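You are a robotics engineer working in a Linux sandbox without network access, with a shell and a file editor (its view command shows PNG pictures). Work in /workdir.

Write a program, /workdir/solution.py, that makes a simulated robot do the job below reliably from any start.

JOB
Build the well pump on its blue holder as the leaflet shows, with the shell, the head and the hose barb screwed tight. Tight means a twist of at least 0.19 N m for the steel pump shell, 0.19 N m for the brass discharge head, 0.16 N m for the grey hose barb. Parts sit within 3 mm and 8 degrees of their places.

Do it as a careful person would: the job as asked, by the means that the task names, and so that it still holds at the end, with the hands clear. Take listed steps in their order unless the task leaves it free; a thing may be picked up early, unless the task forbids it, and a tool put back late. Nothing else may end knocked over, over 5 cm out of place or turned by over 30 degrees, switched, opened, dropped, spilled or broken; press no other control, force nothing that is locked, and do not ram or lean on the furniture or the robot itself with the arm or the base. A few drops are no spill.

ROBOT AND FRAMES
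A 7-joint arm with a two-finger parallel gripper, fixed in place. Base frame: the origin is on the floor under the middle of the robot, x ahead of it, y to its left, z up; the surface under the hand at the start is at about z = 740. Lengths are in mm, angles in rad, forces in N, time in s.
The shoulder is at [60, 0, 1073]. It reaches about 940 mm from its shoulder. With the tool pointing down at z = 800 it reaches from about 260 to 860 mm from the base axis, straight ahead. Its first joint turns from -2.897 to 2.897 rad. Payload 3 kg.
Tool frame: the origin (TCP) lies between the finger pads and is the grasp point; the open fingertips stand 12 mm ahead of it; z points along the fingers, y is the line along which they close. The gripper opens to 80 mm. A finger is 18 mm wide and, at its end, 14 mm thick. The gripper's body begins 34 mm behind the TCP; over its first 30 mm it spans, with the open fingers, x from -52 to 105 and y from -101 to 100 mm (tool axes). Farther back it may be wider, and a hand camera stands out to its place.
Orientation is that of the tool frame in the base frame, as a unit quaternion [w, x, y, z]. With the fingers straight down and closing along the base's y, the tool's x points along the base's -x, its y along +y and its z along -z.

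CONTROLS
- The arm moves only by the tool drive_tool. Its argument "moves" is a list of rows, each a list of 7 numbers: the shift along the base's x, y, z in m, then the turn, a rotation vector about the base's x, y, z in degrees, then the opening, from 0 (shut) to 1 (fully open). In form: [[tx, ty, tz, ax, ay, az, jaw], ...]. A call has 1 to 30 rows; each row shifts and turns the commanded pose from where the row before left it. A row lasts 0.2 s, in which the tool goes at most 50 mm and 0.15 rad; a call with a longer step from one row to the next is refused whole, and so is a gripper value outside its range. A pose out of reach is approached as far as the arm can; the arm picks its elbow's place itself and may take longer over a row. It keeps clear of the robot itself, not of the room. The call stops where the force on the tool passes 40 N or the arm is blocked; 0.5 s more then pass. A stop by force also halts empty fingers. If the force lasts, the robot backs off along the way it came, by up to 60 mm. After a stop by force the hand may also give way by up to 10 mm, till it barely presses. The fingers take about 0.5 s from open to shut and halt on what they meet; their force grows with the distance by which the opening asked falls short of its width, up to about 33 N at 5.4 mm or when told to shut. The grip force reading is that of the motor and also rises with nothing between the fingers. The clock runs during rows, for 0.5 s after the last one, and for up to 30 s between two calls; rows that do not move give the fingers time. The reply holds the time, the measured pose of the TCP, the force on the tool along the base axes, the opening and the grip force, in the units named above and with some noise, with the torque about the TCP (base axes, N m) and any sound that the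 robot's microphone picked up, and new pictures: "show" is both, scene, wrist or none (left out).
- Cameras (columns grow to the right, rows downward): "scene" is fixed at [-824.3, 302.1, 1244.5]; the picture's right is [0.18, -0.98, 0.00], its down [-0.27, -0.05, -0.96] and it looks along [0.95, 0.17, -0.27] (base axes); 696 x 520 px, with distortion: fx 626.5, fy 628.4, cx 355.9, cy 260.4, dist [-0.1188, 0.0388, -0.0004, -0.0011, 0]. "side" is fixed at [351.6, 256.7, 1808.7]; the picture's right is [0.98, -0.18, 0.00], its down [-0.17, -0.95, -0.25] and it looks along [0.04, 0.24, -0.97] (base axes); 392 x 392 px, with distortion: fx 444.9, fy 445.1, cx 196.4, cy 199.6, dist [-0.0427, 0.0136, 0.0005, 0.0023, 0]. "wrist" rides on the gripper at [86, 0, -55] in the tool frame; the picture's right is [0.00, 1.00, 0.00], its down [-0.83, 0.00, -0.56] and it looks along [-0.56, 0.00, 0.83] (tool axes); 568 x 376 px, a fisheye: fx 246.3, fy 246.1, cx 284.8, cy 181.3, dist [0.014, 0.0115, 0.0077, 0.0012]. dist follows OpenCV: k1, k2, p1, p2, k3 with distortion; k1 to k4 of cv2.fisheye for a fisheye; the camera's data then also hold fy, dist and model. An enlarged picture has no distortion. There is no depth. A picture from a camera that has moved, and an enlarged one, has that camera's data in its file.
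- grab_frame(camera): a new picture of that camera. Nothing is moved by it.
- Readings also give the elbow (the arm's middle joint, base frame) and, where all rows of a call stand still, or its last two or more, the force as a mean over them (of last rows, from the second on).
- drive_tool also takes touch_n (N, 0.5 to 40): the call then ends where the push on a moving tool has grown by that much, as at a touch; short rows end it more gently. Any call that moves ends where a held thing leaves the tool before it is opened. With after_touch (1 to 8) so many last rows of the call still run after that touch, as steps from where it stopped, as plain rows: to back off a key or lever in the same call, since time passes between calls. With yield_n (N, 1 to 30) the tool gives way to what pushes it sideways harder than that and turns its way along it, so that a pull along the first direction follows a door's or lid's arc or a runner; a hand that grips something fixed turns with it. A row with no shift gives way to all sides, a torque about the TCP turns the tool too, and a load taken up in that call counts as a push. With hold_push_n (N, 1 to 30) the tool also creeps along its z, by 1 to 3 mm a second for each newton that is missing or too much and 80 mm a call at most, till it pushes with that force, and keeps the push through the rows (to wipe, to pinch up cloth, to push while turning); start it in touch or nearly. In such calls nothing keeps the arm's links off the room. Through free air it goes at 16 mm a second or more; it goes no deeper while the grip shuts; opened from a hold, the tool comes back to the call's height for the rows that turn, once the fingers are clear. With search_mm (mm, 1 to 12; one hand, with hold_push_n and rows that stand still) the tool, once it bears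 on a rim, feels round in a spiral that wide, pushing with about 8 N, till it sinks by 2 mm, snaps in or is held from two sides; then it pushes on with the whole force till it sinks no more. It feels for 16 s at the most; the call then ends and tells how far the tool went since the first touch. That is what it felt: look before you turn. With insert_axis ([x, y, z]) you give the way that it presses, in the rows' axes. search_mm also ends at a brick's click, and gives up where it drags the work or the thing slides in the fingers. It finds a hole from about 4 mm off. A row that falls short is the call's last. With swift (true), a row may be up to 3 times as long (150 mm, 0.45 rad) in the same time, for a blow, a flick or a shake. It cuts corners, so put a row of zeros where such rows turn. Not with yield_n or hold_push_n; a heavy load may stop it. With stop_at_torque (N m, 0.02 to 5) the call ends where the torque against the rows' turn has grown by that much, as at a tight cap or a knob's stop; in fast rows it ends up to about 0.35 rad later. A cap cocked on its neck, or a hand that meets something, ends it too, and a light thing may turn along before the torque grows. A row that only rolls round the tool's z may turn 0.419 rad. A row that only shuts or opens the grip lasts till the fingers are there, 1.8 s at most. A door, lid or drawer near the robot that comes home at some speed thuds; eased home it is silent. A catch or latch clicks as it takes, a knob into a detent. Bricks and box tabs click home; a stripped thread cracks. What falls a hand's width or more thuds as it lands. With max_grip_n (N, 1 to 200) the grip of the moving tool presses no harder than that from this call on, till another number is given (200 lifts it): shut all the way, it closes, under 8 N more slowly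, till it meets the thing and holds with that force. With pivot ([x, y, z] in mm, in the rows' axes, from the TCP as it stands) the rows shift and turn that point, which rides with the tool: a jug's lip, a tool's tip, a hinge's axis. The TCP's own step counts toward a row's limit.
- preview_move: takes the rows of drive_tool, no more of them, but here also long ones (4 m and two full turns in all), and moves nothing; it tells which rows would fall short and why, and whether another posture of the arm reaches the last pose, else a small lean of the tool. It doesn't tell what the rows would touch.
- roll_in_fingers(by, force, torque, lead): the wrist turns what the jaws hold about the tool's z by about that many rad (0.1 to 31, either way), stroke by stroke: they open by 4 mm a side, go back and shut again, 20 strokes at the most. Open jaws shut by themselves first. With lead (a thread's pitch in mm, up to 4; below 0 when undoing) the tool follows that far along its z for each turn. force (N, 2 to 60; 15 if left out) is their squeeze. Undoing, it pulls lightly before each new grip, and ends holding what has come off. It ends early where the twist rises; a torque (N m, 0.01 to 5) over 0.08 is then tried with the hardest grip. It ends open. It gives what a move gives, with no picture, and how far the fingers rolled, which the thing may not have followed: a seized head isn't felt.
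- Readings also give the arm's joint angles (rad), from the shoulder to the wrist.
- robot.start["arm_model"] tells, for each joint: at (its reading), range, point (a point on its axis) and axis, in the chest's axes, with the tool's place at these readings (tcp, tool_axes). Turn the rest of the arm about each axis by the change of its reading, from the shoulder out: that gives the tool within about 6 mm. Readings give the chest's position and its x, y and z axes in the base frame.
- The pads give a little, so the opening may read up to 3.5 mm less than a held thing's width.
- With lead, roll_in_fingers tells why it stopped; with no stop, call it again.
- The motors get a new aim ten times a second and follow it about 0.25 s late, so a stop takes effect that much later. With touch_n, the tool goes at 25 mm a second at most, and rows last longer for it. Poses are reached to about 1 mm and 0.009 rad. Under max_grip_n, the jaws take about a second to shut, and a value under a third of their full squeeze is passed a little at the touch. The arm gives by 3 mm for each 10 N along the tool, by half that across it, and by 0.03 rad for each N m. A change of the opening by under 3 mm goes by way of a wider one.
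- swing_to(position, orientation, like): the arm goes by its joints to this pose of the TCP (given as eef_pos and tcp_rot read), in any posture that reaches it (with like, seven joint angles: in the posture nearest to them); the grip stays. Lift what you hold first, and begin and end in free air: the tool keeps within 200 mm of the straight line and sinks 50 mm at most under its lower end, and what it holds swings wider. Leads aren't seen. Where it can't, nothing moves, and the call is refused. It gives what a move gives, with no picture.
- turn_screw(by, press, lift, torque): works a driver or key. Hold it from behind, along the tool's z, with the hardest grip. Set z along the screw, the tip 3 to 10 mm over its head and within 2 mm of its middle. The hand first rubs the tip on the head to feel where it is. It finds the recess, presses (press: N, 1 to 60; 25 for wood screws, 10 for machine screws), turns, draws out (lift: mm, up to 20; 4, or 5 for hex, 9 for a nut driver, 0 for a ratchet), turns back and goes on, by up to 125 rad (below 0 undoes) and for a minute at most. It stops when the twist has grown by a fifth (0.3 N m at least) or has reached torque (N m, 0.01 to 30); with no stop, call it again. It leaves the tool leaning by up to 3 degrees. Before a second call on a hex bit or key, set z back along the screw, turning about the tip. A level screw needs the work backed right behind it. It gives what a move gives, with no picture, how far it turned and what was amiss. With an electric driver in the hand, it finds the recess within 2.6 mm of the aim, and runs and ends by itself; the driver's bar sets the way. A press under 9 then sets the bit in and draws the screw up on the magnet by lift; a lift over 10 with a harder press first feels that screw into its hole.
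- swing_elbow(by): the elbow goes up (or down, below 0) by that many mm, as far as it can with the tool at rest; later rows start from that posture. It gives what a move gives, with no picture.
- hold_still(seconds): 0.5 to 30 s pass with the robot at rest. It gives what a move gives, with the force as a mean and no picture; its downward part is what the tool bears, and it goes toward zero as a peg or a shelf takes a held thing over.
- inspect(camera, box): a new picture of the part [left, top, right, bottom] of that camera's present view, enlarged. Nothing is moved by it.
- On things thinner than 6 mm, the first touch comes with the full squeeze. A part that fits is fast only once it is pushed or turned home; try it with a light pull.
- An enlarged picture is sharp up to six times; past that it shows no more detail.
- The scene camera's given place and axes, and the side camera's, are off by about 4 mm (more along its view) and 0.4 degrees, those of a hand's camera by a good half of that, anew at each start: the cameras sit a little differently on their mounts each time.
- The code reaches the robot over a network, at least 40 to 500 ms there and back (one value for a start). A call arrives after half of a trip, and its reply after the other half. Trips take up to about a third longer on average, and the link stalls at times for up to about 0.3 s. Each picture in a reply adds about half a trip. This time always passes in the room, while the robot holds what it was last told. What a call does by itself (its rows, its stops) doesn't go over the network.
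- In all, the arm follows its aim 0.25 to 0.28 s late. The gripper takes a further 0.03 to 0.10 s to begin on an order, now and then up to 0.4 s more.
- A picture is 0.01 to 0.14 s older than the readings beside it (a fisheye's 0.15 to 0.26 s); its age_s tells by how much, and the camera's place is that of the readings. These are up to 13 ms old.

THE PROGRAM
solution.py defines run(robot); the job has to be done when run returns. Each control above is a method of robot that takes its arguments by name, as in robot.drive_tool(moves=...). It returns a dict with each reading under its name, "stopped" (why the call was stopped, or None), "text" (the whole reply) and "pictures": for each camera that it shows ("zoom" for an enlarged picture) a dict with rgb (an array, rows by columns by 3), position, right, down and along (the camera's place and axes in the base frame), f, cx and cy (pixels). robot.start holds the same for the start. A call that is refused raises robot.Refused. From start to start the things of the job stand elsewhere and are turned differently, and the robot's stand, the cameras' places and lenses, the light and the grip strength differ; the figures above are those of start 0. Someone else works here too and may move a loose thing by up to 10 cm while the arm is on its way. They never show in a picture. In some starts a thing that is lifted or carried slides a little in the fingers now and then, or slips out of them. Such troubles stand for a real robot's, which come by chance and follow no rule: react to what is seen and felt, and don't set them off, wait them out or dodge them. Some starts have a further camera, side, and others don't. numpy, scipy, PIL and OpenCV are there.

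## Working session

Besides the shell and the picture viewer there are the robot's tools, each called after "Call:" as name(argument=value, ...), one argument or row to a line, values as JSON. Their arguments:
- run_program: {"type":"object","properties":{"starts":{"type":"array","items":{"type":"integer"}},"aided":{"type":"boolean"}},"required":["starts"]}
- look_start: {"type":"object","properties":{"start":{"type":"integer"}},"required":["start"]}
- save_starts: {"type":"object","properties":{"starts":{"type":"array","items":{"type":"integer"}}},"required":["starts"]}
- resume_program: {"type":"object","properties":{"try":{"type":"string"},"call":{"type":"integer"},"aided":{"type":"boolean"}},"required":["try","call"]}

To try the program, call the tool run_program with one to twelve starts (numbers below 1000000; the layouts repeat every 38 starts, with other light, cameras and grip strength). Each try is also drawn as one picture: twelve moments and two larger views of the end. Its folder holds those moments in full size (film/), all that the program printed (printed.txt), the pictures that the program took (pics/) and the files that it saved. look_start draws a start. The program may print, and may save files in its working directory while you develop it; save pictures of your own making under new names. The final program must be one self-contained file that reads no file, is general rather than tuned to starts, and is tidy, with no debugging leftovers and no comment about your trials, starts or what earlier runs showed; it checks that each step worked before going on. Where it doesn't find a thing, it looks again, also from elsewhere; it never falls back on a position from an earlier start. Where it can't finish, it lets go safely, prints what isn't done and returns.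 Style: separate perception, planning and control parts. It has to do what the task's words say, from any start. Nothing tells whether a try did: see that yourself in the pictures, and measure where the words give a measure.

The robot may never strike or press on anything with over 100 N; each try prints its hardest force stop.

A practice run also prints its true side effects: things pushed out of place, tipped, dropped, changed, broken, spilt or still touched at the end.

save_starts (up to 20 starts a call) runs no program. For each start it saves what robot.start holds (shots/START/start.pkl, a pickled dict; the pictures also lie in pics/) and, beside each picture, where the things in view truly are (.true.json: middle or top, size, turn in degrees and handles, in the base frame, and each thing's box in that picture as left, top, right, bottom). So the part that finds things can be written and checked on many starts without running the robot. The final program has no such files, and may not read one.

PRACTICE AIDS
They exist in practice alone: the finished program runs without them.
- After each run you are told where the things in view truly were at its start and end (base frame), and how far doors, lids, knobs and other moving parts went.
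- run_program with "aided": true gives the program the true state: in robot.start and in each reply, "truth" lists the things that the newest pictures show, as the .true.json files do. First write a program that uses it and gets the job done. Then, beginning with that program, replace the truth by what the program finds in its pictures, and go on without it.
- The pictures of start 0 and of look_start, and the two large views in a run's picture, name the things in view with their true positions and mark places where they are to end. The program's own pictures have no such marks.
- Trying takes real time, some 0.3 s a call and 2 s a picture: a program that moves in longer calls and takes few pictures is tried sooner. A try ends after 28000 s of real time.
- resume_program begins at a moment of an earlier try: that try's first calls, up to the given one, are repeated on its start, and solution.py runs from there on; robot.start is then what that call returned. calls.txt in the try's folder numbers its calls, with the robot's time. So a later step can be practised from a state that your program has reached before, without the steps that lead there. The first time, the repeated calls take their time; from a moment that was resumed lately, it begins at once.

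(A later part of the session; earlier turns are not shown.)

Call:
run_program(
  starts=[63,64,65,66,67,68,70],
)

```text
start 63: the program ran to its end; ended at 948 s after 446 calls; force stops 0; side effects: none; picture: runs/036_start63/film.png
truly, at the start (base frame, mm): intake screen middle [481.0, 435.0, 751.0], turned -100.0 degrees; cream impeller middle [74.0, 560.0, 750.0], turned 0.0 degrees; black diffuser middle [133.0, 352.0, 752.0], turned 28.0 degrees; cream impeller middle [289.0, 425.0, 750.0], turned 139.0 degrees; black diffuser middle [38.0, 766.0, 752.0], turned -178.0 degrees; cream impeller middle [385.0, 352.0, 750.0], turned 148.0 degrees; black diffuser middle [149.0, 646.0, 752.0], turned 78.0 degrees; cream impeller middle [383.0, 636.0, 750.0], turned -177.0 degrees; black diffuser middle [217.0, 410.0, 752.0], turned -73.0 degrees; green top bearing middle [465.0, 588.0, 750.0], turned 18.0 degrees; orange check poppet middle [11.0, 460.0, 752.0], turned 6.0 degrees; steel pump shell middle [474.0, 675.0, 794.0], turned 34.0 degrees; brass discharge head middle [266.0, 690.0, 762.0], turned 100.0 degrees; grey hose barb middle [566.0, 549.0, 762.0], turned -127.0 degrees
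truly, at the end (base frame, mm): intake screen middle [265.0, 538.0, 789.0], turned -70.0 degrees; cream impeller middle [265.0, 538.0, 825.0], turned 0.0 degrees; black diffuser middle [265.0, 538.0, 822.0], turned 58.0 degrees; cream impeller middle [265.0, 538.0, 865.0], turned 119.0 degrees; black diffuser middle [264.0, 538.0, 882.0], turned 152.0 degrees; cream impeller middle [265.0, 538.0, 845.0], turned -179.0 degrees; black diffuser middle [265.0, 538.0, 842.0], turned 63.0 degrees; cream impeller middle [265.0, 538.0, 885.0], turned 178.0 degrees; black diffuser middle [264.0, 538.0, 862.0], turned -58.0 degrees; green top bearing middle [265.0, 538.0, 900.0], turned 32.0 degrees; orange check poppet middle [265.0, 538.0, 947.0], turned -30.0 degrees; steel pump shell middle [265.0, 538.0, 855.0], turned 50.0 degrees; brass discharge head middle [265.0, 538.0, 923.0], turned 98.0 degrees; grey hose barb middle [265.0, 538.0, 958.0], turned -116.0 degrees; well pump leaflet middle [338.0, 854.0, 873.0], turned 6.0 degrees
The pump is built and screwed tight.

start 64: the program ran to its end; ended at 854 s after 444 calls; force stops 0; side effects: none; picture: runs/036_start64/film.png
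truly, at the start (base frame, mm): intake screen middle [43.0, 362.0, 751.0], turned -64.0 degrees; cream impeller middle [272.0, 482.0, 750.0], turned 33.0 degrees; black diffuser middle [134.0, 452.0, 752.0], turned 37.0 degrees; cream impeller middle [256.0, 635.0, 750.0], turned 70.0 degrees; black diffuser middle [64.0, 651.0, 752.0], turned -50.0 degrees; cream impeller middle [15.0, 584.0, 750.0], turned 1.0 degrees; black diffuser middle [313.0, 562.0, 752.0], turned 146.0 degrees; cream impeller middle [178.0, 721.0, 750.0], turned -86.0 degrees; black diffuser middle [-94.0, 529.0, 752.0], turned 98.0 degrees; green top bearing middle [463.0, 341.0, 750.0], turned 128.0 degrees; orange check poppet middle [67.0, 524.0, 752.0], turned 101.0 degrees; steel pump shell middle [-49.0, 642.0, 794.0], turned 92.0 degrees; brass discharge head middle [352.0, 662.0, 762.0], turned 11.0 degrees; grey hose barb middle [366.0, 408.0, 762.0], turned -70.0 degrees
truly, at the end (base frame, mm): intake screen middle [165.0, 538.0, 789.0], turned -101.0 degrees; cream impeller middle [165.0, 538.0, 825.0], turned 60.0 degrees; black diffuser middle [165.0, 538.0, 862.0], turned 38.0 degrees; cream impeller middle [165.0, 538.0, 865.0], turned 58.0 degrees; black diffuser middle [165.0, 538.0, 842.0], turned -34.0 degrees; cream impeller middle [165.0, 538.0, 885.0], turned 0.0 degrees; black diffuser middle [165.0, 538.0, 822.0], turned 162.0 degrees; cream impeller middle [165.0, 538.0, 845.0], turned -61.0 degrees; black diffuser middle [165.0, 538.0, 882.0], turned 53.0 degrees; green top bearing middle [165.0, 538.0, 900.0], turned 172.0 degrees; orange check poppet middle [165.0, 538.0, 947.0], turned 85.0 degrees; steel pump shell middle [165.0, 538.0, 855.0], turned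 64.0 degrees; brass discharge head middle [165.0, 538.0, 923.0], turned 28.0 degrees; grey hose barb middle [165.0, 538.0, 958.0], turned -39.0 degrees; well pump leaflet middle [164.0, 861.0, 873.0], turned -2.0 degrees
The pump is built and screwed tight.

start 65: the program ran to its end; ended at 989 s after 530 calls; force stops 0; side effects: none; picture: runs/036_start65/film.png
truly, at the start (base frame, mm): intake screen middle [578.0, 562.0, 751.0], turned 60.0 degrees; cream impeller middle [248.0, 461.0, 750.0], turned 126.0 degrees; black diffuser middle [179.0, 624.0, 752.0], turned -132.0 degrees; cream impeller middle [104.0, 573.0, 750.0], turned -101.0 degrees; black diffuser middle [180.0, 532.0, 752.0], turned -72.0 degrees; cream impeller middle [525.0, 469.0, 750.0], turned -63.0 degrees; black diffuser middle [260.0, 564.0, 752.0], turned 71.0 degrees; cream impeller middle [256.0, 714.0, 750.0], turned -12.0 degrees; black diffuser middle [189.0, 760.0, 752.0], turned -8.0 degrees; green top bearing middle [695.0, 491.0, 750.0], turned 103.0 degrees; orange check poppet middle [304.0, 492.0, 752.0], turned -58.0 degrees; steel pump shell middle [477.0, 557.0, 794.0], turned -159.0 degrees; brass discharge head middle [590.0, 702.0, 762.0], turned 170.0 degrees; grey hose barb middle [360.0, 462.0, 762.0], turned -103.0 degrees
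truly, at the end (base frame, mm): intake screen middle [365.0, 638.0, 789.0], turned 90.0 degrees; cream impeller middle [365.0, 638.0, 845.0], turned 122.0 degrees; black diffuser middle [365.0, 638.0, 842.0], turned -102.0 degrees; cream impeller middle [365.0, 638.0, 865.0], turned -115.0 degrees; black diffuser middle [365.0, 638.0, 862.0], turned -60.0 degrees; cream impeller middle [365.0, 638.0, 885.0], turned -64.0 degrees; black diffuser middle [364.0, 638.0, 882.0], turned 56.0 degrees; cream impeller middle [365.0, 638.0, 825.0], turned 0.0 degrees; black diffuser middle [365.0, 638.0, 822.0], turned -23.0 degrees; green top bearing middle [365.0, 638.0, 900.0], turned 132.0 degrees; orange check poppet middle [365.0, 638.0, 947.0], turned -60.0 degrees; steel pump shell middle [365.0, 638.0, 855.0], turned -144.0 degrees; brass discharge head middle [365.0, 638.0, 923.0], turned 149.0 degrees; grey hose barb middle [365.0, 638.0, 958.0], turned -97.0 degrees; well pump leaflet middle [345.0, 918.0, 873.0], turned -4.0 degrees
Setback: the fingers closed to 0.2 mm on the impeller.
The pump is built and screwed tight.

start 66: the program ran to its end; ended at 988 s after 549 calls; force stops 0; side effects: none; picture: runs/036_start66/film.png
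truly, at the start (base frame, mm): intake screen middle [554.0, 488.0, 751.0], turned -25.0 degrees; cream impeller middle [135.0, 334.0, 750.0], turned 103.0 degrees; black diffuser middle [154.0, 663.0, 752.0], turned -83.0 degrees; cream impeller middle [295.0, 680.0, 750.0], turned -159.0 degrees; black diffuser middle [215.0, 579.0, 752.0], turned -13.0 degrees; cream impeller middle [482.0, 466.0, 750.0], turned 2.0 degrees; black diffuser middle [127.0, 565.0, 752.0], turned 94.0 degrees; cream impeller middle [379.0, 616.0, 750.0], turned -173.0 degrees; black diffuser middle [254.0, 407.0, 752.0], turned 42.0 degrees; green top bearing middle [489.0, 596.0, 750.0], turned 166.0 degrees; orange check poppet middle [319.0, 371.0, 752.0], turned -99.0 degrees; steel pump shell middle [464.0, 676.0, 794.0], turned -168.0 degrees; brass discharge head middle [398.0, 456.0, 762.0], turned -28.0 degrees; grey hose barb middle [663.0, 355.0, 762.0], turned -132.0 degrees
truly, at the end (base frame, mm): intake screen middle [315.0, 538.0, 789.0], turned 14.0 degrees; cream impeller middle [315.0, 538.0, 865.0], turned 117.0 degrees; black diffuser middle [315.0, 538.0, 882.0], turned -96.0 degrees; cream impeller middle [315.0, 538.0, 845.0], turned 179.0 degrees; black diffuser middle [315.0, 538.0, 862.0], turned -28.0 degrees; cream impeller middle [315.0, 538.0, 825.0], turned 0.0 degrees; black diffuser middle [315.0, 538.0, 822.0], turned 80.0 degrees; cream impeller middle [315.0, 538.0, 885.0], turned 179.0 degrees; black diffuser middle [315.0, 538.0, 842.0], turned 57.0 degrees; green top bearing middle [315.0, 538.0, 900.0], turned 137.0 degrees; orange check poppet middle [315.0, 538.0, 947.0], turned -91.0 degrees; steel pump shell middle [315.0, 538.0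, 855.0], turned -165.0 degrees; brass discharge head middle [315.0, 538.0, 923.0], turned -12.0 degrees; grey hose barb middle [315.0, 538.0, 958.0], turned -104.0 degrees; well pump leaflet middle [402.0, 855.0, 873.0], turned -6.0 degrees
Setback: the hand was stopped on its way.
Setback: the head does not show where it was.
The pump is built and screwed tight.

start 67: the program ran to its end; ended at 978 s after 537 calls; force stops 0; side effects: none; picture: runs/036_start67/film.png
truly, at the start (base frame, mm): intake screen middle [404.0, 416.0, 751.0], turned -33.0 degrees; cream impeller middle [304.0, 386.0, 750.0], turned -57.0 degrees; black diffuser middle [162.0, 498.0, 752.0], turned 69.0 degrees; cream impeller middle [365.0, 710.0, 750.0], turned 18.0 degrees; black diffuser middle [279.0, 454.0, 752.0], turned -12.0 degrees; cream impeller middle [185.0, 725.0, 750.0], turned 102.0 degrees; black diffuser middle [87.0, 705.0, 752.0], turned -64.0 degrees; cream impeller middle [52.0, 406.0, 750.0], turned 159.0 degrees; black diffuser middle [263.0, 740.0, 752.0], turned -174.0 degrees; green top bearing middle [537.0, 464.0, 750.0], turned 59.0 degrees; orange check poppet middle [128.0, 633.0, 752.0], turned -40.0 degrees; steel pump shell middle [474.0, 729.0, 794.0], turned 24.0 degrees; brass discharge head middle [452.0, 506.0, 762.0], turned -142.0 degrees; grey hose barb middle [418.0, 605.0, 762.0], turned 51.0 degrees
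truly, at the end (base frame, mm): intake screen middle [265.0, 588.0, 789.0], turned -11.0 degrees; cream impeller middle [265.0, 588.0, 825.0], turned 0.0 degrees; black diffuser middle [265.0, 587.0, 842.0], turned 68.0 degrees; cream impeller middle [265.0, 588.0, 885.0], turned 0.0 degrees; black diffuser middle [265.0, 588.0, 822.0], turned -27.0 degrees; cream impeller middle [265.0, 588.0, 845.0], turned 120.0 degrees; black diffuser middle [265.0, 587.0, 862.0], turned -93.0 degrees; cream impeller middle [265.0, 588.0, 865.0], turned 121.0 degrees; black diffuser middle [265.0, 588.0, 882.0], turned -173.0 degrees; green top bearing middle [265.0, 588.0, 900.0], turned 90.0 degrees; orange check poppet middle [265.0, 588.0, 947.0], turned -61.0 degrees; steel pump shell middle [265.0, 588.0, 855.0], turned 26.0 degrees; brass discharge head middle [265.0, 588.0, 923.0], turned -129.0 degrees; grey hose barb middle [265.0, 588.0, 958.0], turned 62.0 degrees; well pump leaflet middle [248.0, 902.0, 873.0], turned 1.0 degrees
Setback: the fingers closed to 0.0 mm on the bearing.
Setback: something has been moved near the shell.
The pump is built and screwed tight.

start 68: the program ran to its end; ended at 869 s after 429 calls; force stops 0; side effects: none; picture: runs/036_start68/film.png
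truly, at the start (base frame, mm): intake screen middle [381.0, 641.0, 751.0], turned 104.0 degrees; cream impeller middle [265.0, 286.0, 750.0], turned 28.0 degrees; black diffuser middle [55.0, 335.0, 752.0], turned -5.0 degrees; cream impeller middle [242.0, 620.0, 750.0], turned 50.0 degrees; black diffuser middle [120.0, 609.0, 752.0], turned -52.0 degrees; cream impeller middle [103.0, 473.0, 750.0], turned 148.0 degrees; black diffuser middle [150.0, 335.0, 752.0], turned 56.0 degrees; cream impeller middle [328.0, 380.0, 750.0], turned 13.0 degrees; black diffuser middle [211.0, 510.0, 752.0], turned 175.0 degrees; green top bearing middle [606.0, 350.0, 750.0], turned 111.0 degrees; orange check poppet middle [525.0, 489.0, 752.0], turned -51.0 degrees; steel pump shell middle [437.0, 480.0, 794.0], turned -47.0 degrees; brass discharge head middle [460.0, 368.0, 762.0], turned 103.0 degrees; grey hose barb middle [193.0, 414.0, 762.0], turned -102.0 degrees; blue tape reel middle [-100.0, 353.0, 748.0], turned 0.0 degrees; yellow gasket carton middle [-100.0, 450.0, 749.0], turned 84.0 degrees
truly, at the end (base frame, mm): intake screen middle [315.0, 488.0, 789.0], turned 124.0 degrees; cream impeller middle [315.0, 488.0, 885.0], turned 61.0 degrees; black diffuser middle [315.0, 488.0, 862.0], turned -77.0 degrees; cream impeller middle [315.0, 488.0, 845.0], turned 59.0 degrees; black diffuser middle [315.0, 488.0, 822.0], turned -67.0 degrees; cream impeller middle [315.0, 488.0, 825.0], turned 120.0 degrees; black diffuser middle [315.0, 488.0, 882.0], turned 41.0 degrees; cream impeller middle [315.0, 488.0, 865.0], turned 0.0 degrees; black diffuser middle [315.0, 488.0, 842.0], turned 175.0 degrees; green top bearing middle [315.0, 488.0, 900.0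], turned 140.0 degrees; orange check poppet middle [315.0, 488.0, 947.0], turned -51.0 degrees; steel pump shell middle [315.0, 488.0, 855.0], turned -32.0 degrees; brass discharge head middle [315.0, 488.0, 923.0], turned 116.0 degrees; grey hose barb middle [315.0, 488.0, 957.0], turned -117.0 degrees; well pump leaflet middle [266.0, 807.0, 873.0], turned 2.0 degrees
The pump is built and screwed tight.

start 70: the program ran to its end; ended at 1062 s after 489 calls; force stops 0; side effects: none; picture: runs/036_start70/film.png
truly, at the start (base frame, mm): intake screen middle [561.0, -438.0, 751.0], turned -66.0 degrees; cream impeller middle [324.0, 16.0, 750.0], turned 48.0 degrees; black diffuser middle [421.0, 27.0, 752.0], turned -142.0 degrees; cream impeller middle [634.0, 54.0, 750.0], turned 148.0 degrees; black diffuser middle [560.0, -26.0, 752.0], turned -47.0 degrees; cream impeller middle [385.0, -179.0, 750.0], turned 94.0 degrees; black diffuser middle [483.0, -277.0, 752.0], turned 177.0 degrees; cream impeller middle [579.0, -95.0, 750.0], turned -91.0 degrees; black diffuser middle [525.0, 81.0, 752.0], turned -90.0 degrees; green top bearing middle [335.0, -79.0, 750.0], turned 75.0 degrees; orange check poppet middle [603.0, -339.0, 752.0], turned -40.0 degrees; steel pump shell middle [627.0, -164.0, 794.0], turned 14.0 degrees; brass discharge head middle [707.0, -459.0, 762.0], turned -156.0 degrees; grey hose barb middle [464.0, -350.0, 762.0], turned -85.0 degrees
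truly, at the end (base frame, mm): intake screen middle [488.0, -166.0, 789.0], turned -103.0 degrees; cream impeller middle [488.0, -165.0, 885.0], turned 26.0 degrees; black diffuser middle [488.0, -165.0, 822.0], turned -159.0 degrees; cream impeller middle [488.0, -165.0, 825.0], turned 91.0 degrees; black diffuser middle [488.0, -165.0, 862.0], turned -62.0 degrees; cream impeller middle [488.0, -165.0, 845.0], turned 90.0 degrees; black diffuser middle [488.0, -165.0, 882.0], turned 177.0 degrees; cream impeller middle [488.0, -165.0, 865.0], turned -91.0 degrees; black diffuser middle [488.0, -165.0, 842.0], turned -120.0 degrees; green top bearing middle [488.0, -165.0, 900.0], turned 75.0 degrees; orange check poppet middle [488.0, -165.0, 947.0], turned -34.0 degrees; steel pump shell middle [488.0, -165.0, 855.0], turned 14.0 degrees; brass discharge head middle [488.0, -165.0, 923.0], turned -147.0 degrees; grey hose barb middle [488.0, -165.0, 958.0], turned -73.0 degrees; well pump leaflet middle [799.0, -106.0, 873.0], turned -83.0 degrees
Setback: the impeller does not show where it was.
The pump is built and screwed tight.
```

```bash
cd /workdir; python3 tools/chk.py 036 | cut -c1-120
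```

```text
# 036_start63 [446 t948.2 c84] END 4 holder [265.05 537.96 740.3 
   188 s7 inhand 0.7 109 [-1.12 -0.04  2.54] [  0.08   0.57 -11.62]
   397 s14 drive_tool STOP it sank and bears again, or is held from two sides; the commanded pose is now the measured on
   touches s4:89 s6:109 s12:155 s13:199 s14:227 5
# 036_start64 [444 t854.0 c95] END 4 holder [164.96 537.97 739.49
   206 s8 inhand 0.74 171 [-3.17 -0.03  4.43] [-0.01 -0.4   0.01]
   304 s12 inhand 0.67 127 [ 1.42  0.04 -2.21] [ 0.   -0.34  0.  ]
   348 s13 inhand 0.79 219 [ 0.61 -0.02  3.72] [-0.    0.24 -0.03]
   touches s4:88 s6:108 s8:134 s9:155 s10:148 s12:154 s13:202 s15:232 8
# 036_start65 [530 t988.6 c115] END  holder [365.01 638.03 740.23
   88 s3 inhand 0.82 114 [-0.85  0.    4.09] [-0.16  1.04  3.03]
   147 s5 inhand 0.87 117 [-0.91 -0.08  5.72] [0.01 0.11 7.24]
   202 s7 SETBACK take the fingers closed to 0.2 mm on the impeller
   228 s7 survey 9 min 0.60
   254 s7 drive_tool STOP it sank and bears again, or is held from two sides; the commanded pose is now the measured one
   299 s9 inhand 0.65 108 [0.6  0.06 0.16] [-1.93  0.    7.19]
   309 s9 drive_tool STOP it sank and bears again, or is held from two sides; the commanded pose is now the measured one
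   touches s4:88 s8:131 s9:175 s10:150 s12:155 s13:202 6
# 036_start66 [549 t988.3 c122] END  holder [314.76 537.88 740.68
   226 s8 drive_tool STOP the held thing left the tool; the commanded pose is now the measured one [154.4, 661.3, 888.1]
   226 s8 SETBACK take the hand was stopped on its way
   253 s8 survey 8 min 0.71
   293 s9 inhand 0.62 100 [-0.47  0.09  0.  ] [-0.03  0.   -9.4 ]
   384 s12 inhand 0.49 126 [-0.09 -0.01 -0.  ] [0. 0. 0.]
   420 s13 close 0.04 [1.72 3.15]
   420 s13 SETBACK take the head does not show where it was
   446 s13 survey 3 min 0.68
   touches s6:109 s13:200 2
# 036_start67 [537 t978.3 c119] END  holder [264.98 587.92 739.85
   54 s2 inhand 0.74 164 [ 1.9   0.01 -0.95] [-0.02  0.25  0.02]
   192 s7 inhand 0.71 104 [-1.11  0.01  0.  ] [ 0.02 -0.01 10.27]
   259 s9 drive_tool STOP it sank and bears again, or is held from two sides; the commanded pose is now the measured one
   262 s9 inhand 0.74 99 [-1.04  0.06 -0.  ] [  0.03  -3.23 -11.7 ]
   307 s11 SETBACK take the fingers closed to 0.0 mm on the bearing
   333 s11 survey 5 min 0.73
   365 s12 SETBACK take something has been moved near the shell
   391 s12 survey 4 min 0.77
   touches s9:183 s12:155 2
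# 036_start68 [429 t869.0 c98] END 4 holder [315.05 487.88 740.9 
   136 s5 inhand 0.73 132 [ 2.23 -0.44  3.62] [  0.01  -0.04 -11.84]
   186 s7 inhand 0.82 102 [-2.58 -0.41  0.7 ] [ 0.34  1.12 13.05]
   touches s4:89 s6:110 s8:130 s12:155 s15:234 5
# 036_start70 [489 t1062.2 c113] END holder [ 487.93 -165.05  739.93
   75 s3 close 0.03 [3.79 4.07]
   75 s3 SETBACK take the impeller does not show where it was
   101 s3 survey 13 min 0.72
   277 s9 drive_tool STOP it sank and bears again, or is held from two sides; the commanded pose is now the measured one
   342 s12 inhand 0.71 138 [ 0.41 -0.25 -1.78] [-0.   -0.31 -0.  ]
   touches s4:89 s6:109 s7:159 s8:130 s9:182 s9:177 s10:149 s12:155 s13:198 s15:232 10
```

```bash
cd /workdir && ls && cat mk.sh && wc -l src/*.py && ls tries 2>/dev/null | tail -5
```

```text
__pycache__
exp
mk.sh
pics
runs
shots
solution.py
src
start0
tools
#!/bin/bash
cd /workdir; cat src/*.py "$@" > solution.py; python3 -m py_compile solution.py && python3 -m pyflakes solution.py 2>/dev/null; wc -l solution.py
   107 src/a_geometry.py
   134 src/b_kit.py
   271 src/c_edges.py
    83 src/d_things.py
   348 src/e_parts.py
   251 src/f_reach.py
   297 src/g_plan.py
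   134 src/h_arm.py
   417 src/i_job.py
  2042 total
```

```bash
cd /workdir && cat src/a_*.py src/b_*.py src/c_*.py
```

```text
"""Builds the well pump on its blue holder, step by step as its leaflet shows.

Sections: geometry, the kit's drawings, perception, planning, control, the job.
Lengths are in mm and angles in rad, in the robot's base frame unless noted.
"""
import copy
from collections import Counter
from dataclasses import dataclass
from itertools import product

import cv2
import numpy as np
from scipy.ndimage import grey_opening
from scipy.optimize import least_squares
from scipy.spatial.transform import Rotation

# =============================================================================
# Geometry
# =============================================================================

UP = np.array([0.0, 0.0, 1.0])
BENCH_Z = 740.0
rad = np.radians


def unit(v):
    return v / (np.linalg.norm(v, axis=-1, keepdims=True) + 1e-12)


def wrap(angle, period=2 * np.pi):
    return (angle + period / 2) % period - period / 2


def turn(vector):
    """The rotation matrix of a rotation vector."""
    return cv2.Rodrigues(np.asarray(vector, float))[0]


def turn_vector(matrix):
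    return Rotation.from_matrix(matrix).as_rotvec()


def heading_vector(angle):
    return np.array([np.cos(angle), np.sin(angle), 0.0])


def bearing_of(v):
    return float(np.arctan2(v[1], v[0]))


@dataclass(frozen=True, eq=False)
class Pose:
    """A rigid placement: p is the origin, the columns of R are the axes."""
    p: np.ndarray
    R: np.ndarray

    def __matmul__(self, other):
        return Pose(self.p + self.R @ other.p, self.R @ other.R)

    def inverse(self):
        return Pose(-self.R.T @ self.p, self.R.T)

    def to_world(self, points):
        return np.asarray(points, float) @ self.R.T + self.p

    def to_local(self, points):
        return (np.asarray(points, float) - self.p) @ self.R

    def shifted(self, shift):
        return Pose(self.p + shift, self.R)

    def at_height(self, z):
        return Pose(np.array([self.p[0], self.p[1], z]), self.R)

    def nudged(self, step):
        """Shifted by step[:3] and turned about its origin by step[3:], in its own axes."""
        return self @ Pose(np.asarray(step[:3], float), turn(step[3:]))

    def toward(self, other, share):
        swing = turn_vector(other.R @ self.R.T)
        return Pose(self.p + share * (other.p - self.p), turn(share * swing) @ self.R)

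    @property
    def yaw(self):
        return bearing_of(self.R[:, 0])

    @property
    def tilt(self):
        return float(np.arccos(np.clip(self.R[2, 2], -1, 1)))


def stacked(poses):
    return np.array([pose.p for pose in poses]), np.array([pose.R for pose in poses])


def standing(xy, z=BENCH_Z, yaw=0.0):
    return Pose(np.array([xy[0], xy[1], z], float), turn(yaw * UP))


def hand_axes(heading, lean=0.0):
    """Tool axes with the camera side toward `heading` and the fingers leaning that way."""
    return turn(heading * UP) @ turn([0, -lean, 0]) @ np.diag([1.0, -1.0, -1.0])


def gap(a, b):
    """The level distance between two points."""
    return float(np.hypot(a[0] - b[0], a[1] - b[1]))


# =============================================================================
# The kit's drawings
# =============================================================================

class Shape:
    """A turned part: its half section as (radius, height) corners, and its crisp rims."""
    CELL = 0.25

    def __init__(self, section, rims):
        self.section = np.array(section, float)
        self.rims = rims
        self.radius, self.height = self.section.max(axis=0)
        self.size = np.hypot(self.radius, self.height / 2)
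        self.solid = np.zeros((int(self.height / self.CELL) + 3,
                               int(self.radius / self.CELL) + 3), np.uint8)
        cv2.fillPoly(self.solid, [np.round(self.section / self.CELL + [0, 1]).astype(np.int32)], 1)
        self.solid = cv2.erode(self.solid, np.ones((3, 3), np.uint8))

    def hides(self, points, eye):
        """Which of the points this solid hides from the eye, all in the part's frame."""
        steps = np.arange(1.2, 2 * self.radius + self.height, 0.7)
        rays = points[:, None] + unit(eye - points)[:, None] * steps[:, None]
        rows = np.round(rays[..., 2] / self.CELL + 1).astype(int)
        cols = np.round(np.hypot(rays[..., 0], rays[..., 1]) / self.CELL).astype(int)
        inside = self.solid[rows.clip(0, self.solid.shape[0] - 1),
                            cols.clip(0, self.solid.shape[1] - 1)]
        return inside.any(axis=1)


SHAPES = {
    "screen": Shape([(24.4, 0), (25.6, 0), (25.6, 21.3), (25.1, 22), (24.4, 22)],
                    [(25.6, 0.2), (24.4, 0.1), (25.6, 21.3), (24.3, 21.8)]),
    "impeller": Shape([(4.5, 0), (18.4, 0), (18.4, 1), (7.3, 1), (7.3, 19.6), (6.9, 20), (4.5, 20)],
                      [(18.4, 0.7), (7.3, 19.8)]),
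    "diffuser": Shape([(21, 0), (23.7, 0), (23.7, 19.8), (20.7, 20), (20.7, 23.1), (19.7, 24.1),
                       (8.9, 24.1), (8.9, 18), (21, 18)],
                      [(23.6, 0), (23.7, 19.8), (20.7, 23.1), (8.9, 24.1)]),
    "bearing": Shape([(4.9, 0), (23.8, 0), (23.8, 9.5), (23.3, 10), (8.9, 10), (8.9, 19.6), (8.5, 20), (4.9, 20)],
                     [(23.7, 0), (23.8, 9.5), (8.9, 19.6), (4.9, 19.9)]),
    "shell": Shape([(24.6, 0), (25.8, 0), (25.8, 107.4), (25.4, 108), (24.6, 108)],
                   [(25.7, 0), (25.8, 107.4), (24.6, 107.7)]),
    "head": Shape([(7, 0), (24.2, 0), (24.2, 8), (25.8, 8), (25.8, 15), (21.5, 19), (21.5, 34), (15.5, 34),
                   (15.5, 43), (14.5, 44), (11.7, 44), (10.9, 43.3), (10.9, 34), (7, 34)],
                  [(25.8, 8), (25.8, 15), (21.4, 34), (15.5, 42.8), (10.9, 43.3), (7, 34)]),
    "poppet": Shape([(0, 0), (10.6, 0), (10.6, 5.4), (9.9, 6), (6, 6), (6, 23), (5, 24), (0, 24)],
                    [(10.6, 0.85), (10.6, 5.3), (6, 23), (5, 24)]),
    "barb": Shape([(16, 0), (19.7, 0), (19.7, 11.5), (19.3, 15.5), (9.3, 16), (9.3, 20), (10.8, 20), (9.4, 28),
                   (10.8, 28), (9.4, 36.4), (10.8, 36.4), (8.9, 45), (7.1, 45), (7.1, 12), (16, 12)],
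                  [(19.7, 0.3), (19.3, 15.5), (10.8, 36.4), (8.9, 45), (7.1, 45)]),
    "holder": Shape([(0, 0), (33, 0), (33, 28), (31, 30), (27, 30), (27, 38), (24.2, 38), (24.2, 68.8),
                     (23.2, 70), (20.8, 70), (20.8, 73), (19.6, 74), (7, 74), (7, 74.8), (4.3, 74.8),
                     (4.3, 163.5), (2.7, 166), (0, 166)],
                    [(33, 28), (27, 30), (23.2, 70), (20.8, 73), (7, 74.8)]),
}
# Further rims, which show only from near by or from below.
FINE_RIMS = {"screen": [], "impeller": [(4.8, 0)], "diffuser": [(21, 0), (8.9, 18)], "bearing": [(4.9, 0)],
             "shell": [(24.6, 0)], "head": [(24.2, 0)], "poppet": [(10.6, 2.15), (10.6, 3.75), (9.9, 6)],
             "barb": [(16.5, 0), (10.8, 20), (10.8, 28)]}
# The tilts, in degrees, at which a part comes to rest when it is not upright.
RESTING_TILTS = {"screen": (90,), "impeller": (129, 180), "diffuser": (90, 180), "bearing": (90, 146, 180),
                 "shell": (90,), "head": (102, 180), "poppet": (105,), "barb": (90, 107)}
# The tilts from which it surely falls back upright.
SAFE_TILTS = {"screen": 40, "impeller": 52, "diffuser": 36, "bearing": 52, "shell": 15, "head": 30, "poppet": 25, "barb": 25}
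LABEL_HEIGHTS = (70, 74, 78, 82)        # where the shell bears its blue label, and would not if upside down
PLATE_HALF = np.array([60.0, 48.0])
PLATE_TOP = 8.0
BOLT_PLACE = np.array([49.0, 37.0])
BOLT_RADIUS, BOLT_TOP = 4.7, 11.2
SHAFT_RADIUS, SHAFT_TOP = 4.62, 166.0
BORE_RADIUS = 5.05
LEAFLET_CORNERS = np.array([[-210, 0, 7.5], [210, 0, 7.5], [210, 148.5, 264.7], [-210, 148.5, 264.7]])


@dataclass(frozen=True)
class Grip:
    """Where the fingers take a kind of part: across what width, how high, and over what ledge."""
    width: float
    height: float
    ledge: float = 0.0
    force: float = 20.0

    def holds(self, opening):
        return -6 < opening - self.width < 6


GRIPS = {
    "screen": Grip(51.2, 18), "impeller": Grip(14.6, 21, 7.2), "diffuser": Grip(47.4, 19),
    "bearing": Grip(17.8, 24, 10), "shell": Grip(51.6, 90, 0, 30), "head": Grip(45, 33, 19, 30),
    "poppet": Grip(12, 22, 8), "barb": Grip(21.6, 33, 16, 25),
}
TIPPED_GRIPS = {
    **GRIPS, "screen": Grip(51.2, 13), "impeller": Grip(36.8, 4), "diffuser": Grip(47.4, 13),
    "bearing": Grip(47.6, 7), "head": Grip(51.6, 15, 0, 30),
}
WRENCH_GRIPS = {"shell": GRIPS["shell"], "head": GRIPS["head"], "barb": Grip(39.4, 16.5)}


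@dataclass(frozen=True)
class Step:
    """A step of the leaflet. Heights are those of the part's foot over the holder's."""
    number: int
    kind: str
    rest: float             # where the part comes to rest when it is put on
    gate: float             # just above where it begins to fit snugly
    glide: float = 0.0      # how far it is guided down by its fit, once let go
    captive: float = 0.0    # for a part that slides on the shaft, below where the shaft guides it
    twist: float = 0.0      # for a screwed part, the twist in N m that counts as tight

    @property
    def hover(self):
        return max(SHAFT_TOP + 9, self.rest + 27 * (self.kind == "barb"), self.gate + 6)

    @property
    def seat(self):
        return self.rest - (THREAD_TRAVEL if self.twist else 0)

    def __str__(self):
        return f"step {self.number} ({self.kind})"


THREAD_PITCH, THREAD_TRAVEL = 1.5, 4.5
STEPS = [
    Step(2, "screen", 38, 73, glide=25),
    *(step for stage in range(4) for step in (
        Step(3 + 2 * stage, "impeller", 75 + 20 * stage, 168, glide=47, captive=158),
        Step(4 + 2 * stage, "diffuser", 70 + 20 * stage, 79 + 20 * stage))),
    Step(11, "bearing", 150, 168, captive=158),
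    Step(12, "shell", 65, 172, twist=0.19),
    Step(13, "head", 165.5, 172, twist=0.19),
    Step(14, "poppet", 195, 208, glide=6),
    Step(15, "barb", 199.5, 209, twist=0.16),
]


# =============================================================================
# Perception: pictures and edge fits
# =============================================================================

def sample(image, pixels):
    """Bilinear look-up at an array of (column, row) places; zero outside the image."""
    flat = pixels.reshape(-1, 2).astype(np.float32)
    padded = np.zeros((-(-len(flat) // 512) * 512 + 512, 2), np.float32)
    padded[:len(flat)] = flat
    values = cv2.remap(image, padded.reshape(-1, 512, 2), None, cv2.INTER_LINEAR)
    return values.reshape(-1, *image.shape[2:])[:len(flat)].reshape(*pixels.shape[:-1], *image.shape[2:])


class Camera:
    """A lens at a pose (x right, y down, z along the view)."""

    def __init__(self, data, pose=None):
        u, _, vt = np.linalg.svd(np.array([data["right"], data["down"], data["along"]], float).T)
        self.given = self.pose = pose or Pose(np.array(data["position"], float), u @ vt)
        self.focal = np.array([data["f"], data.get("fy", data["f"])], float)
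        self.centre = np.array([data["cx"], data["cy"]], float)
        self.model, self.dist = data.get("model"), data.get("dist")
        self.size = np.array(data["rgb"].shape[1::-1])

    def project(self, points, pose=None):
        q = (pose or self.pose).to_local(points)
        if self.model == "fisheye":
            r = np.hypot(q[..., 0], q[..., 1]) + 1e-9
            t = np.arctan2(r, q[..., 2])
            xy = q[..., :2] * (t * np.polyval([*self.dist[::-1], 1], t * t) / r)[..., None]
        else:
            xy = (q[..., :2] / np.maximum(q[..., 2:], 1e-3)).clip(-50, 50)
            if self.model is not None:
                k1, k2, p1, p2, k3 = self.dist
                x, y = xy[..., 0], xy[..., 1]
                r2 = np.minimum(x * x + y * y, 1.0)
                g = 1 + r2 * (k1 + r2 * (k2 + r2 * k3))
                xy = np.stack([x * g + 2 * p1 * x * y + p2 * (r2 + 2 * x * x),
                               y * g + p1 * (r2 + 2 * y * y) + 2 * p2 * x * y], axis=-1)
        return xy * self.focal + self.centre

    def scale_at(self, point):
        """Pixels per mm at a point."""
        distance = np.linalg.norm(point - self.pose.p)
        return self.focal[0] / (distance if self.model == "fisheye"
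                                else max(self.pose.to_local(point)[2], 0.3 * distance))


class Picture(Camera):
    """A camera's picture, with a mask of the pixels that show the room."""

    def __init__(self, data, pose=None):
        super().__init__(data, pose)
        self.rgb = np.ascontiguousarray(data["rgb"])
        self.log = np.log(self.rgb.astype(np.float32) + 15)
        self.free = np.zeros(self.rgb.shape[:2], np.float32)
        self.free[3:-3, 3:-3] = 1
        self._slopes = {}

    def copy(self):
        """The same picture with a mask of its own."""
        twin = copy.copy(self)
        twin.free = self.free.copy()
        return twin

    def hide(self, corners):
        """Marks the outline of a convex body as not showing the room."""
        if (self.pose.to_local(corners)[:, 2] > 1).all():
            hull = cv2.convexHull(self.project(corners).clip(-20000, 20000).astype(np.int32))
            cv2.fillConvexPoly(self.free, hull, 0)

    def shows(self, points):
        return sample(self.free, self.project(points)) > 0.99

    def colours(self, points):
        return sample(self.log, self.project(points))

    def slopes(self, blur):
        """Colour gradients along columns and rows, in units of the picture's grain."""
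        blur = round(blur * 2) / 2
        if blur not in self._slopes:
            smooth = cv2.GaussianBlur(self.log, (0, 0), blur)
            gx, gy = cv2.Sobel(smooth, -1, 1, 0, scale=1 / 8), cv2.Sobel(smooth, -1, 0, 1, scale=1 / 8)
            grain = np.percentile(np.sqrt((gx * gx + gy * gy).sum(axis=-1))[::4, ::4], 35)
            grain = np.float32(max(grain, 0.004 / blur))
            self._slopes[blur] = gx / grain, gy / grain
        return self._slopes[blur]

    def across(self, pixels, normals, blur):
        """The colour change across curves, less the change along them."""
        gx, gy = (sample(g, pixels) for g in self.slopes(blur))
        nx, ny = normals[..., :1], normals[..., 1:]
        return (np.linalg.norm(gx * nx + gy * ny, axis=-1)
                - np.linalg.norm(gy * nx - gx * ny, axis=-1))

    def trace(self, points, tangents):
        """The pixels of curve points, and the curves' normals there."""
        pixels = self.project(points)
        step = unit(self.project(points + 0.01 * tangents) - pixels)
        return pixels, np.stack([-step[..., 1], step[..., 0]], axis=-1)


def ring(radius, z, count=48):
    """Points and tangents of a level circle."""
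    a = (np.arange(count) + 0.5) * 2 * np.pi / count
    return (np.stack([radius * np.cos(a), radius * np.sin(a), np.full(count, z)], axis=-1),
            np.stack([-np.sin(a), np.cos(a), np.zeros(count)], axis=-1))


def line(a, b, count):
    a, b = np.asarray(a, float), np.asarray(b, float)
    return a + np.linspace(0, 1, count + 2)[1:-1, None] * (b - a), np.tile(unit(b - a), (count, 1))


def joined(curves):
    return tuple(np.concatenate(parts) for parts in zip(*curves))


def polygon(corners, count):
    return joined([line(a, b, count) for a, b in zip(corners, np.roll(corners, -1, axis=0))])


def hexagon(radius, z, centre=(0.0, 0.0), yaw=0.0):
    a = yaw + np.arange(6) * np.pi / 3
    return np.stack([centre[0] + radius * np.cos(a), centre[1] + radius * np.sin(a), np.full(6, z)], axis=-1)


def rectangle(half, z):
    return np.array([[sx * half[0], sy * half[1], z] for sx, sy in ((1, 1), (-1, 1), (-1, -1), (1, -1))])


def turned_edges(shape, eye):
    """The rims and the flanks' outlines of a turned part, in its own frame."""
    curves = [ring(r, z, int(24 + 1.6 * r)) for r, z in shape.rims]
    for (r0, z0), (r1, z1) in zip(shape.section, shape.section[1:]):
        if z1 - z0 > 6 and r0 == r1 and 5 < r0 < np.hypot(*eye[:2]):
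            for side in (-1, 1):
                foot = r0 * heading_vector(bearing_of(eye) + side * np.arccos(r0 / np.hypot(*eye[:2])))
                curves.append(line(foot + z0 * UP, foot + z1 * UP, min(20, int((z1 - z0) / 2.5) + 1)))
    return curves


def outline_of(kind, extra=()):
    """A function that gives the edges of a part that show from an eye point in its frame."""
    shape = SHAPES[kind]

    def outline(eye):
        points, tangents = joined(turned_edges(shape, eye) + list(extra))
        seen = ~shape.hides(points, eye)
        return points[seen], tangents[seen]
    return outline


def placed_edges(picture, outline, pose):
    """The outline's points in the part's frame that the picture shows, with pixels and normals."""
    points, tangents = outline(pose.to_local(picture.pose.p))
    seen = picture.shows(pose.to_world(points))
    points, tangents = points[seen], tangents[seen]
    return (points, *picture.trace(pose.to_world(points), tangents @ pose.R.T))


def edge_support(picture, pixels, normals, blur=1.0):
    """For each curve point, how surely an edge runs through it: 0 to 1."""
    strength = np.maximum(picture.across(pixels, normals, blur), 0)
    return strength ** 2 / (strength ** 2 + 3.0 ** 2)


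def nearest_edges(picture, pixels, normals, reach):
    """For each curve point, the pixel of the best edge within reach across it, and its weight."""
    offsets = np.arange(-reach - 0.5, reach + 0.6, 0.5)
    strength = picture.across(pixels[:, None] + offsets[:, None] * normals[:, None],
                              normals[:, None], 1.0 if reach < 5 else 1.5)
    before, here, after = strength[:, :-2], strength[:, 1:-1], strength[:, 2:]
    merit = np.where((here > before) & (here >= after) & (here > 0), np.sqrt(np.abs(here)), 0)
    best = (merit * np.exp(-(offsets[1:-1] / reach) ** 2)).argmax(axis=1)
    a, b, c, found = (v[np.arange(len(best)), best] for v in (before, here, after, merit))
    offset = offsets[1:-1][best] + 0.25 * ((a - c) / np.minimum(a - 2 * b + c, -1e-6)).clip(-1, 1)
    return pixels + offset[:, None] * normals, np.where(found > 0, b ** 2 / (b ** 2 + 3.0 ** 2), 0)


def shift_support(picture, points, tangents, shifts, blur=1.0):
    """For each shift of a set of curve points, the edge support of each point."""
    pixels = picture.project(points + shifts[:, None])
    return edge_support(picture, pixels, picture.trace(points, tangents)[1], blur) * sample(picture.free, pixels)


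def best_shift(picture, outline, pose, shifts, blur):
    """The shift of the pose, among the given ones, with which its edges match best."""
    points, tangents = outline(pose.to_local(picture.pose.p))
    thin = slice(None, None, max(1, len(points) // 150))
    support = shift_support(picture, pose.to_world(points[thin]), tangents[thin] @ pose.R.T, shifts, blur)
    return shifts[support.mean(axis=1).argmax()]


def best_placement(pictures, curves, poses, shifts, blur):
    """The pose and shift, among the given ones, with which the curves match the pictures best."""
    support = np.array([sum(shift_support(picture, pose.to_world(curves[0]), curves[1] @ pose.R.T, shifts, blur)
                            for picture in pictures).sum(axis=1) for pose in poses])
    pose, shift = np.unravel_index(support.argmax(), support.shape)
    return poses[pose].shifted(shifts[shift])


def grid_shifts(span, step, axes=((1, 0, 0), (0, 1, 0))):
    ticks = np.arange(-round(span / step), round(span / step) + 1) * step
    return np.stack(np.meshgrid(ticks, ticks), axis=-1).reshape(-1, 2) @ np.array(axes, float)


@dataclass
class Fit:
    pose: Pose
    match: float                # the share of the shown outline that lies on edges
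    count: int                  # the outline points that were shown
    mount: np.ndarray = None


def fit_pose(pictures, outline, pose, spread, reach=1.5, mount=None, marks=(), axes=None):
    """Moves the pose until its outline lies on the pictures' edges.

    spread holds how far the pose may be off along and about its axes, or the given ones (0: fixed),
    and reach how far, in mm, edges are sought at first. With a mount, the camera's mount error is
    fitted too, helped by marks: (picture, outline, pose) of things whose place is known.
    """
    spread = np.array([*spread, *((3, 3, 3, 0.006, 0.006, 0.006) if mount is not None else (0,) * 6)], float)
    loose = spread > 0
    state = np.concatenate([np.zeros(6), np.zeros(6) if mount is None else mount])
    sightings = [(picture, outline, None) for picture in pictures] + list(marks)
    own_axes = np.eye(3) if axes is None else axes.T @ pose.R

    def moved():
        return pose.nudged((state[:6].reshape(2, 3) @ own_axes).ravel())

    def offsets(picture, known, points, normals, edges):
        view = picture.pose if mount is None else picture.given.nudged(state[6:])
        pixels = picture.project((known or moved()).to_world(points), view)
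        return ((pixels - edges) * normals).sum(axis=1)

    def misfit(values, found):
        state[loose] = values * spread[loose]
        terms = [values]
        for *sighting, weights, tolerance in found:
            off = offsets(*sighting) / tolerance
            terms.append(weights * off / (1 + off * off) ** 0.375)
        return np.concatenate(terms)

    for share in (1.0, 0.7, 0.45, 0.3, 0.2):
        found = []
        for picture, edges_of, known in sightings:
            if mount is not None:
                picture.pose = picture.given.nudged(state[6:])
            points, pixels, normals = placed_edges(picture, edges_of, known or moved())
            span = max(2.0, share * reach * picture.scale_at((known or pose).p))
            if len(points):
                found.append((picture, known, points, normals,
                              *nearest_edges(picture, pixels, normals, span), span / 2.5))
        if not found:
            return Fit(pose, 0.0, 0, mount)
        if loose.any():
            misfit(least_squares(misfit, state[loose] / spread[loose], args=(found,), max_nfev=12).x, found)
    hits = np.concatenate([weights * (np.abs(offsets(*sighting)) < max(1.0, 0.2 * sighting[0].scale_at(pose.p)))
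                           for *sighting, weights, _ in found])
    return Fit(moved(), float(hits.mean()), len(hits), None if mount is None else state[6:].copy())


def fit_standing(picture, outline, pose, span):
    """Finds a thing that stands upright within `span` of the pose, at the pose's height."""
    scale = picture.scale_at(pose.p)
    step = max(0.6, 1.0 / scale, span / 22)
    pose = pose.shifted(best_shift(picture, outline, pose, grid_shifts(span, step), max(1.0, 0.6 * step * scale)))
    return fit_pose([picture], outline, pose, (5, 5, 0, 0, 0, 0), reach=1.5 * step)
```

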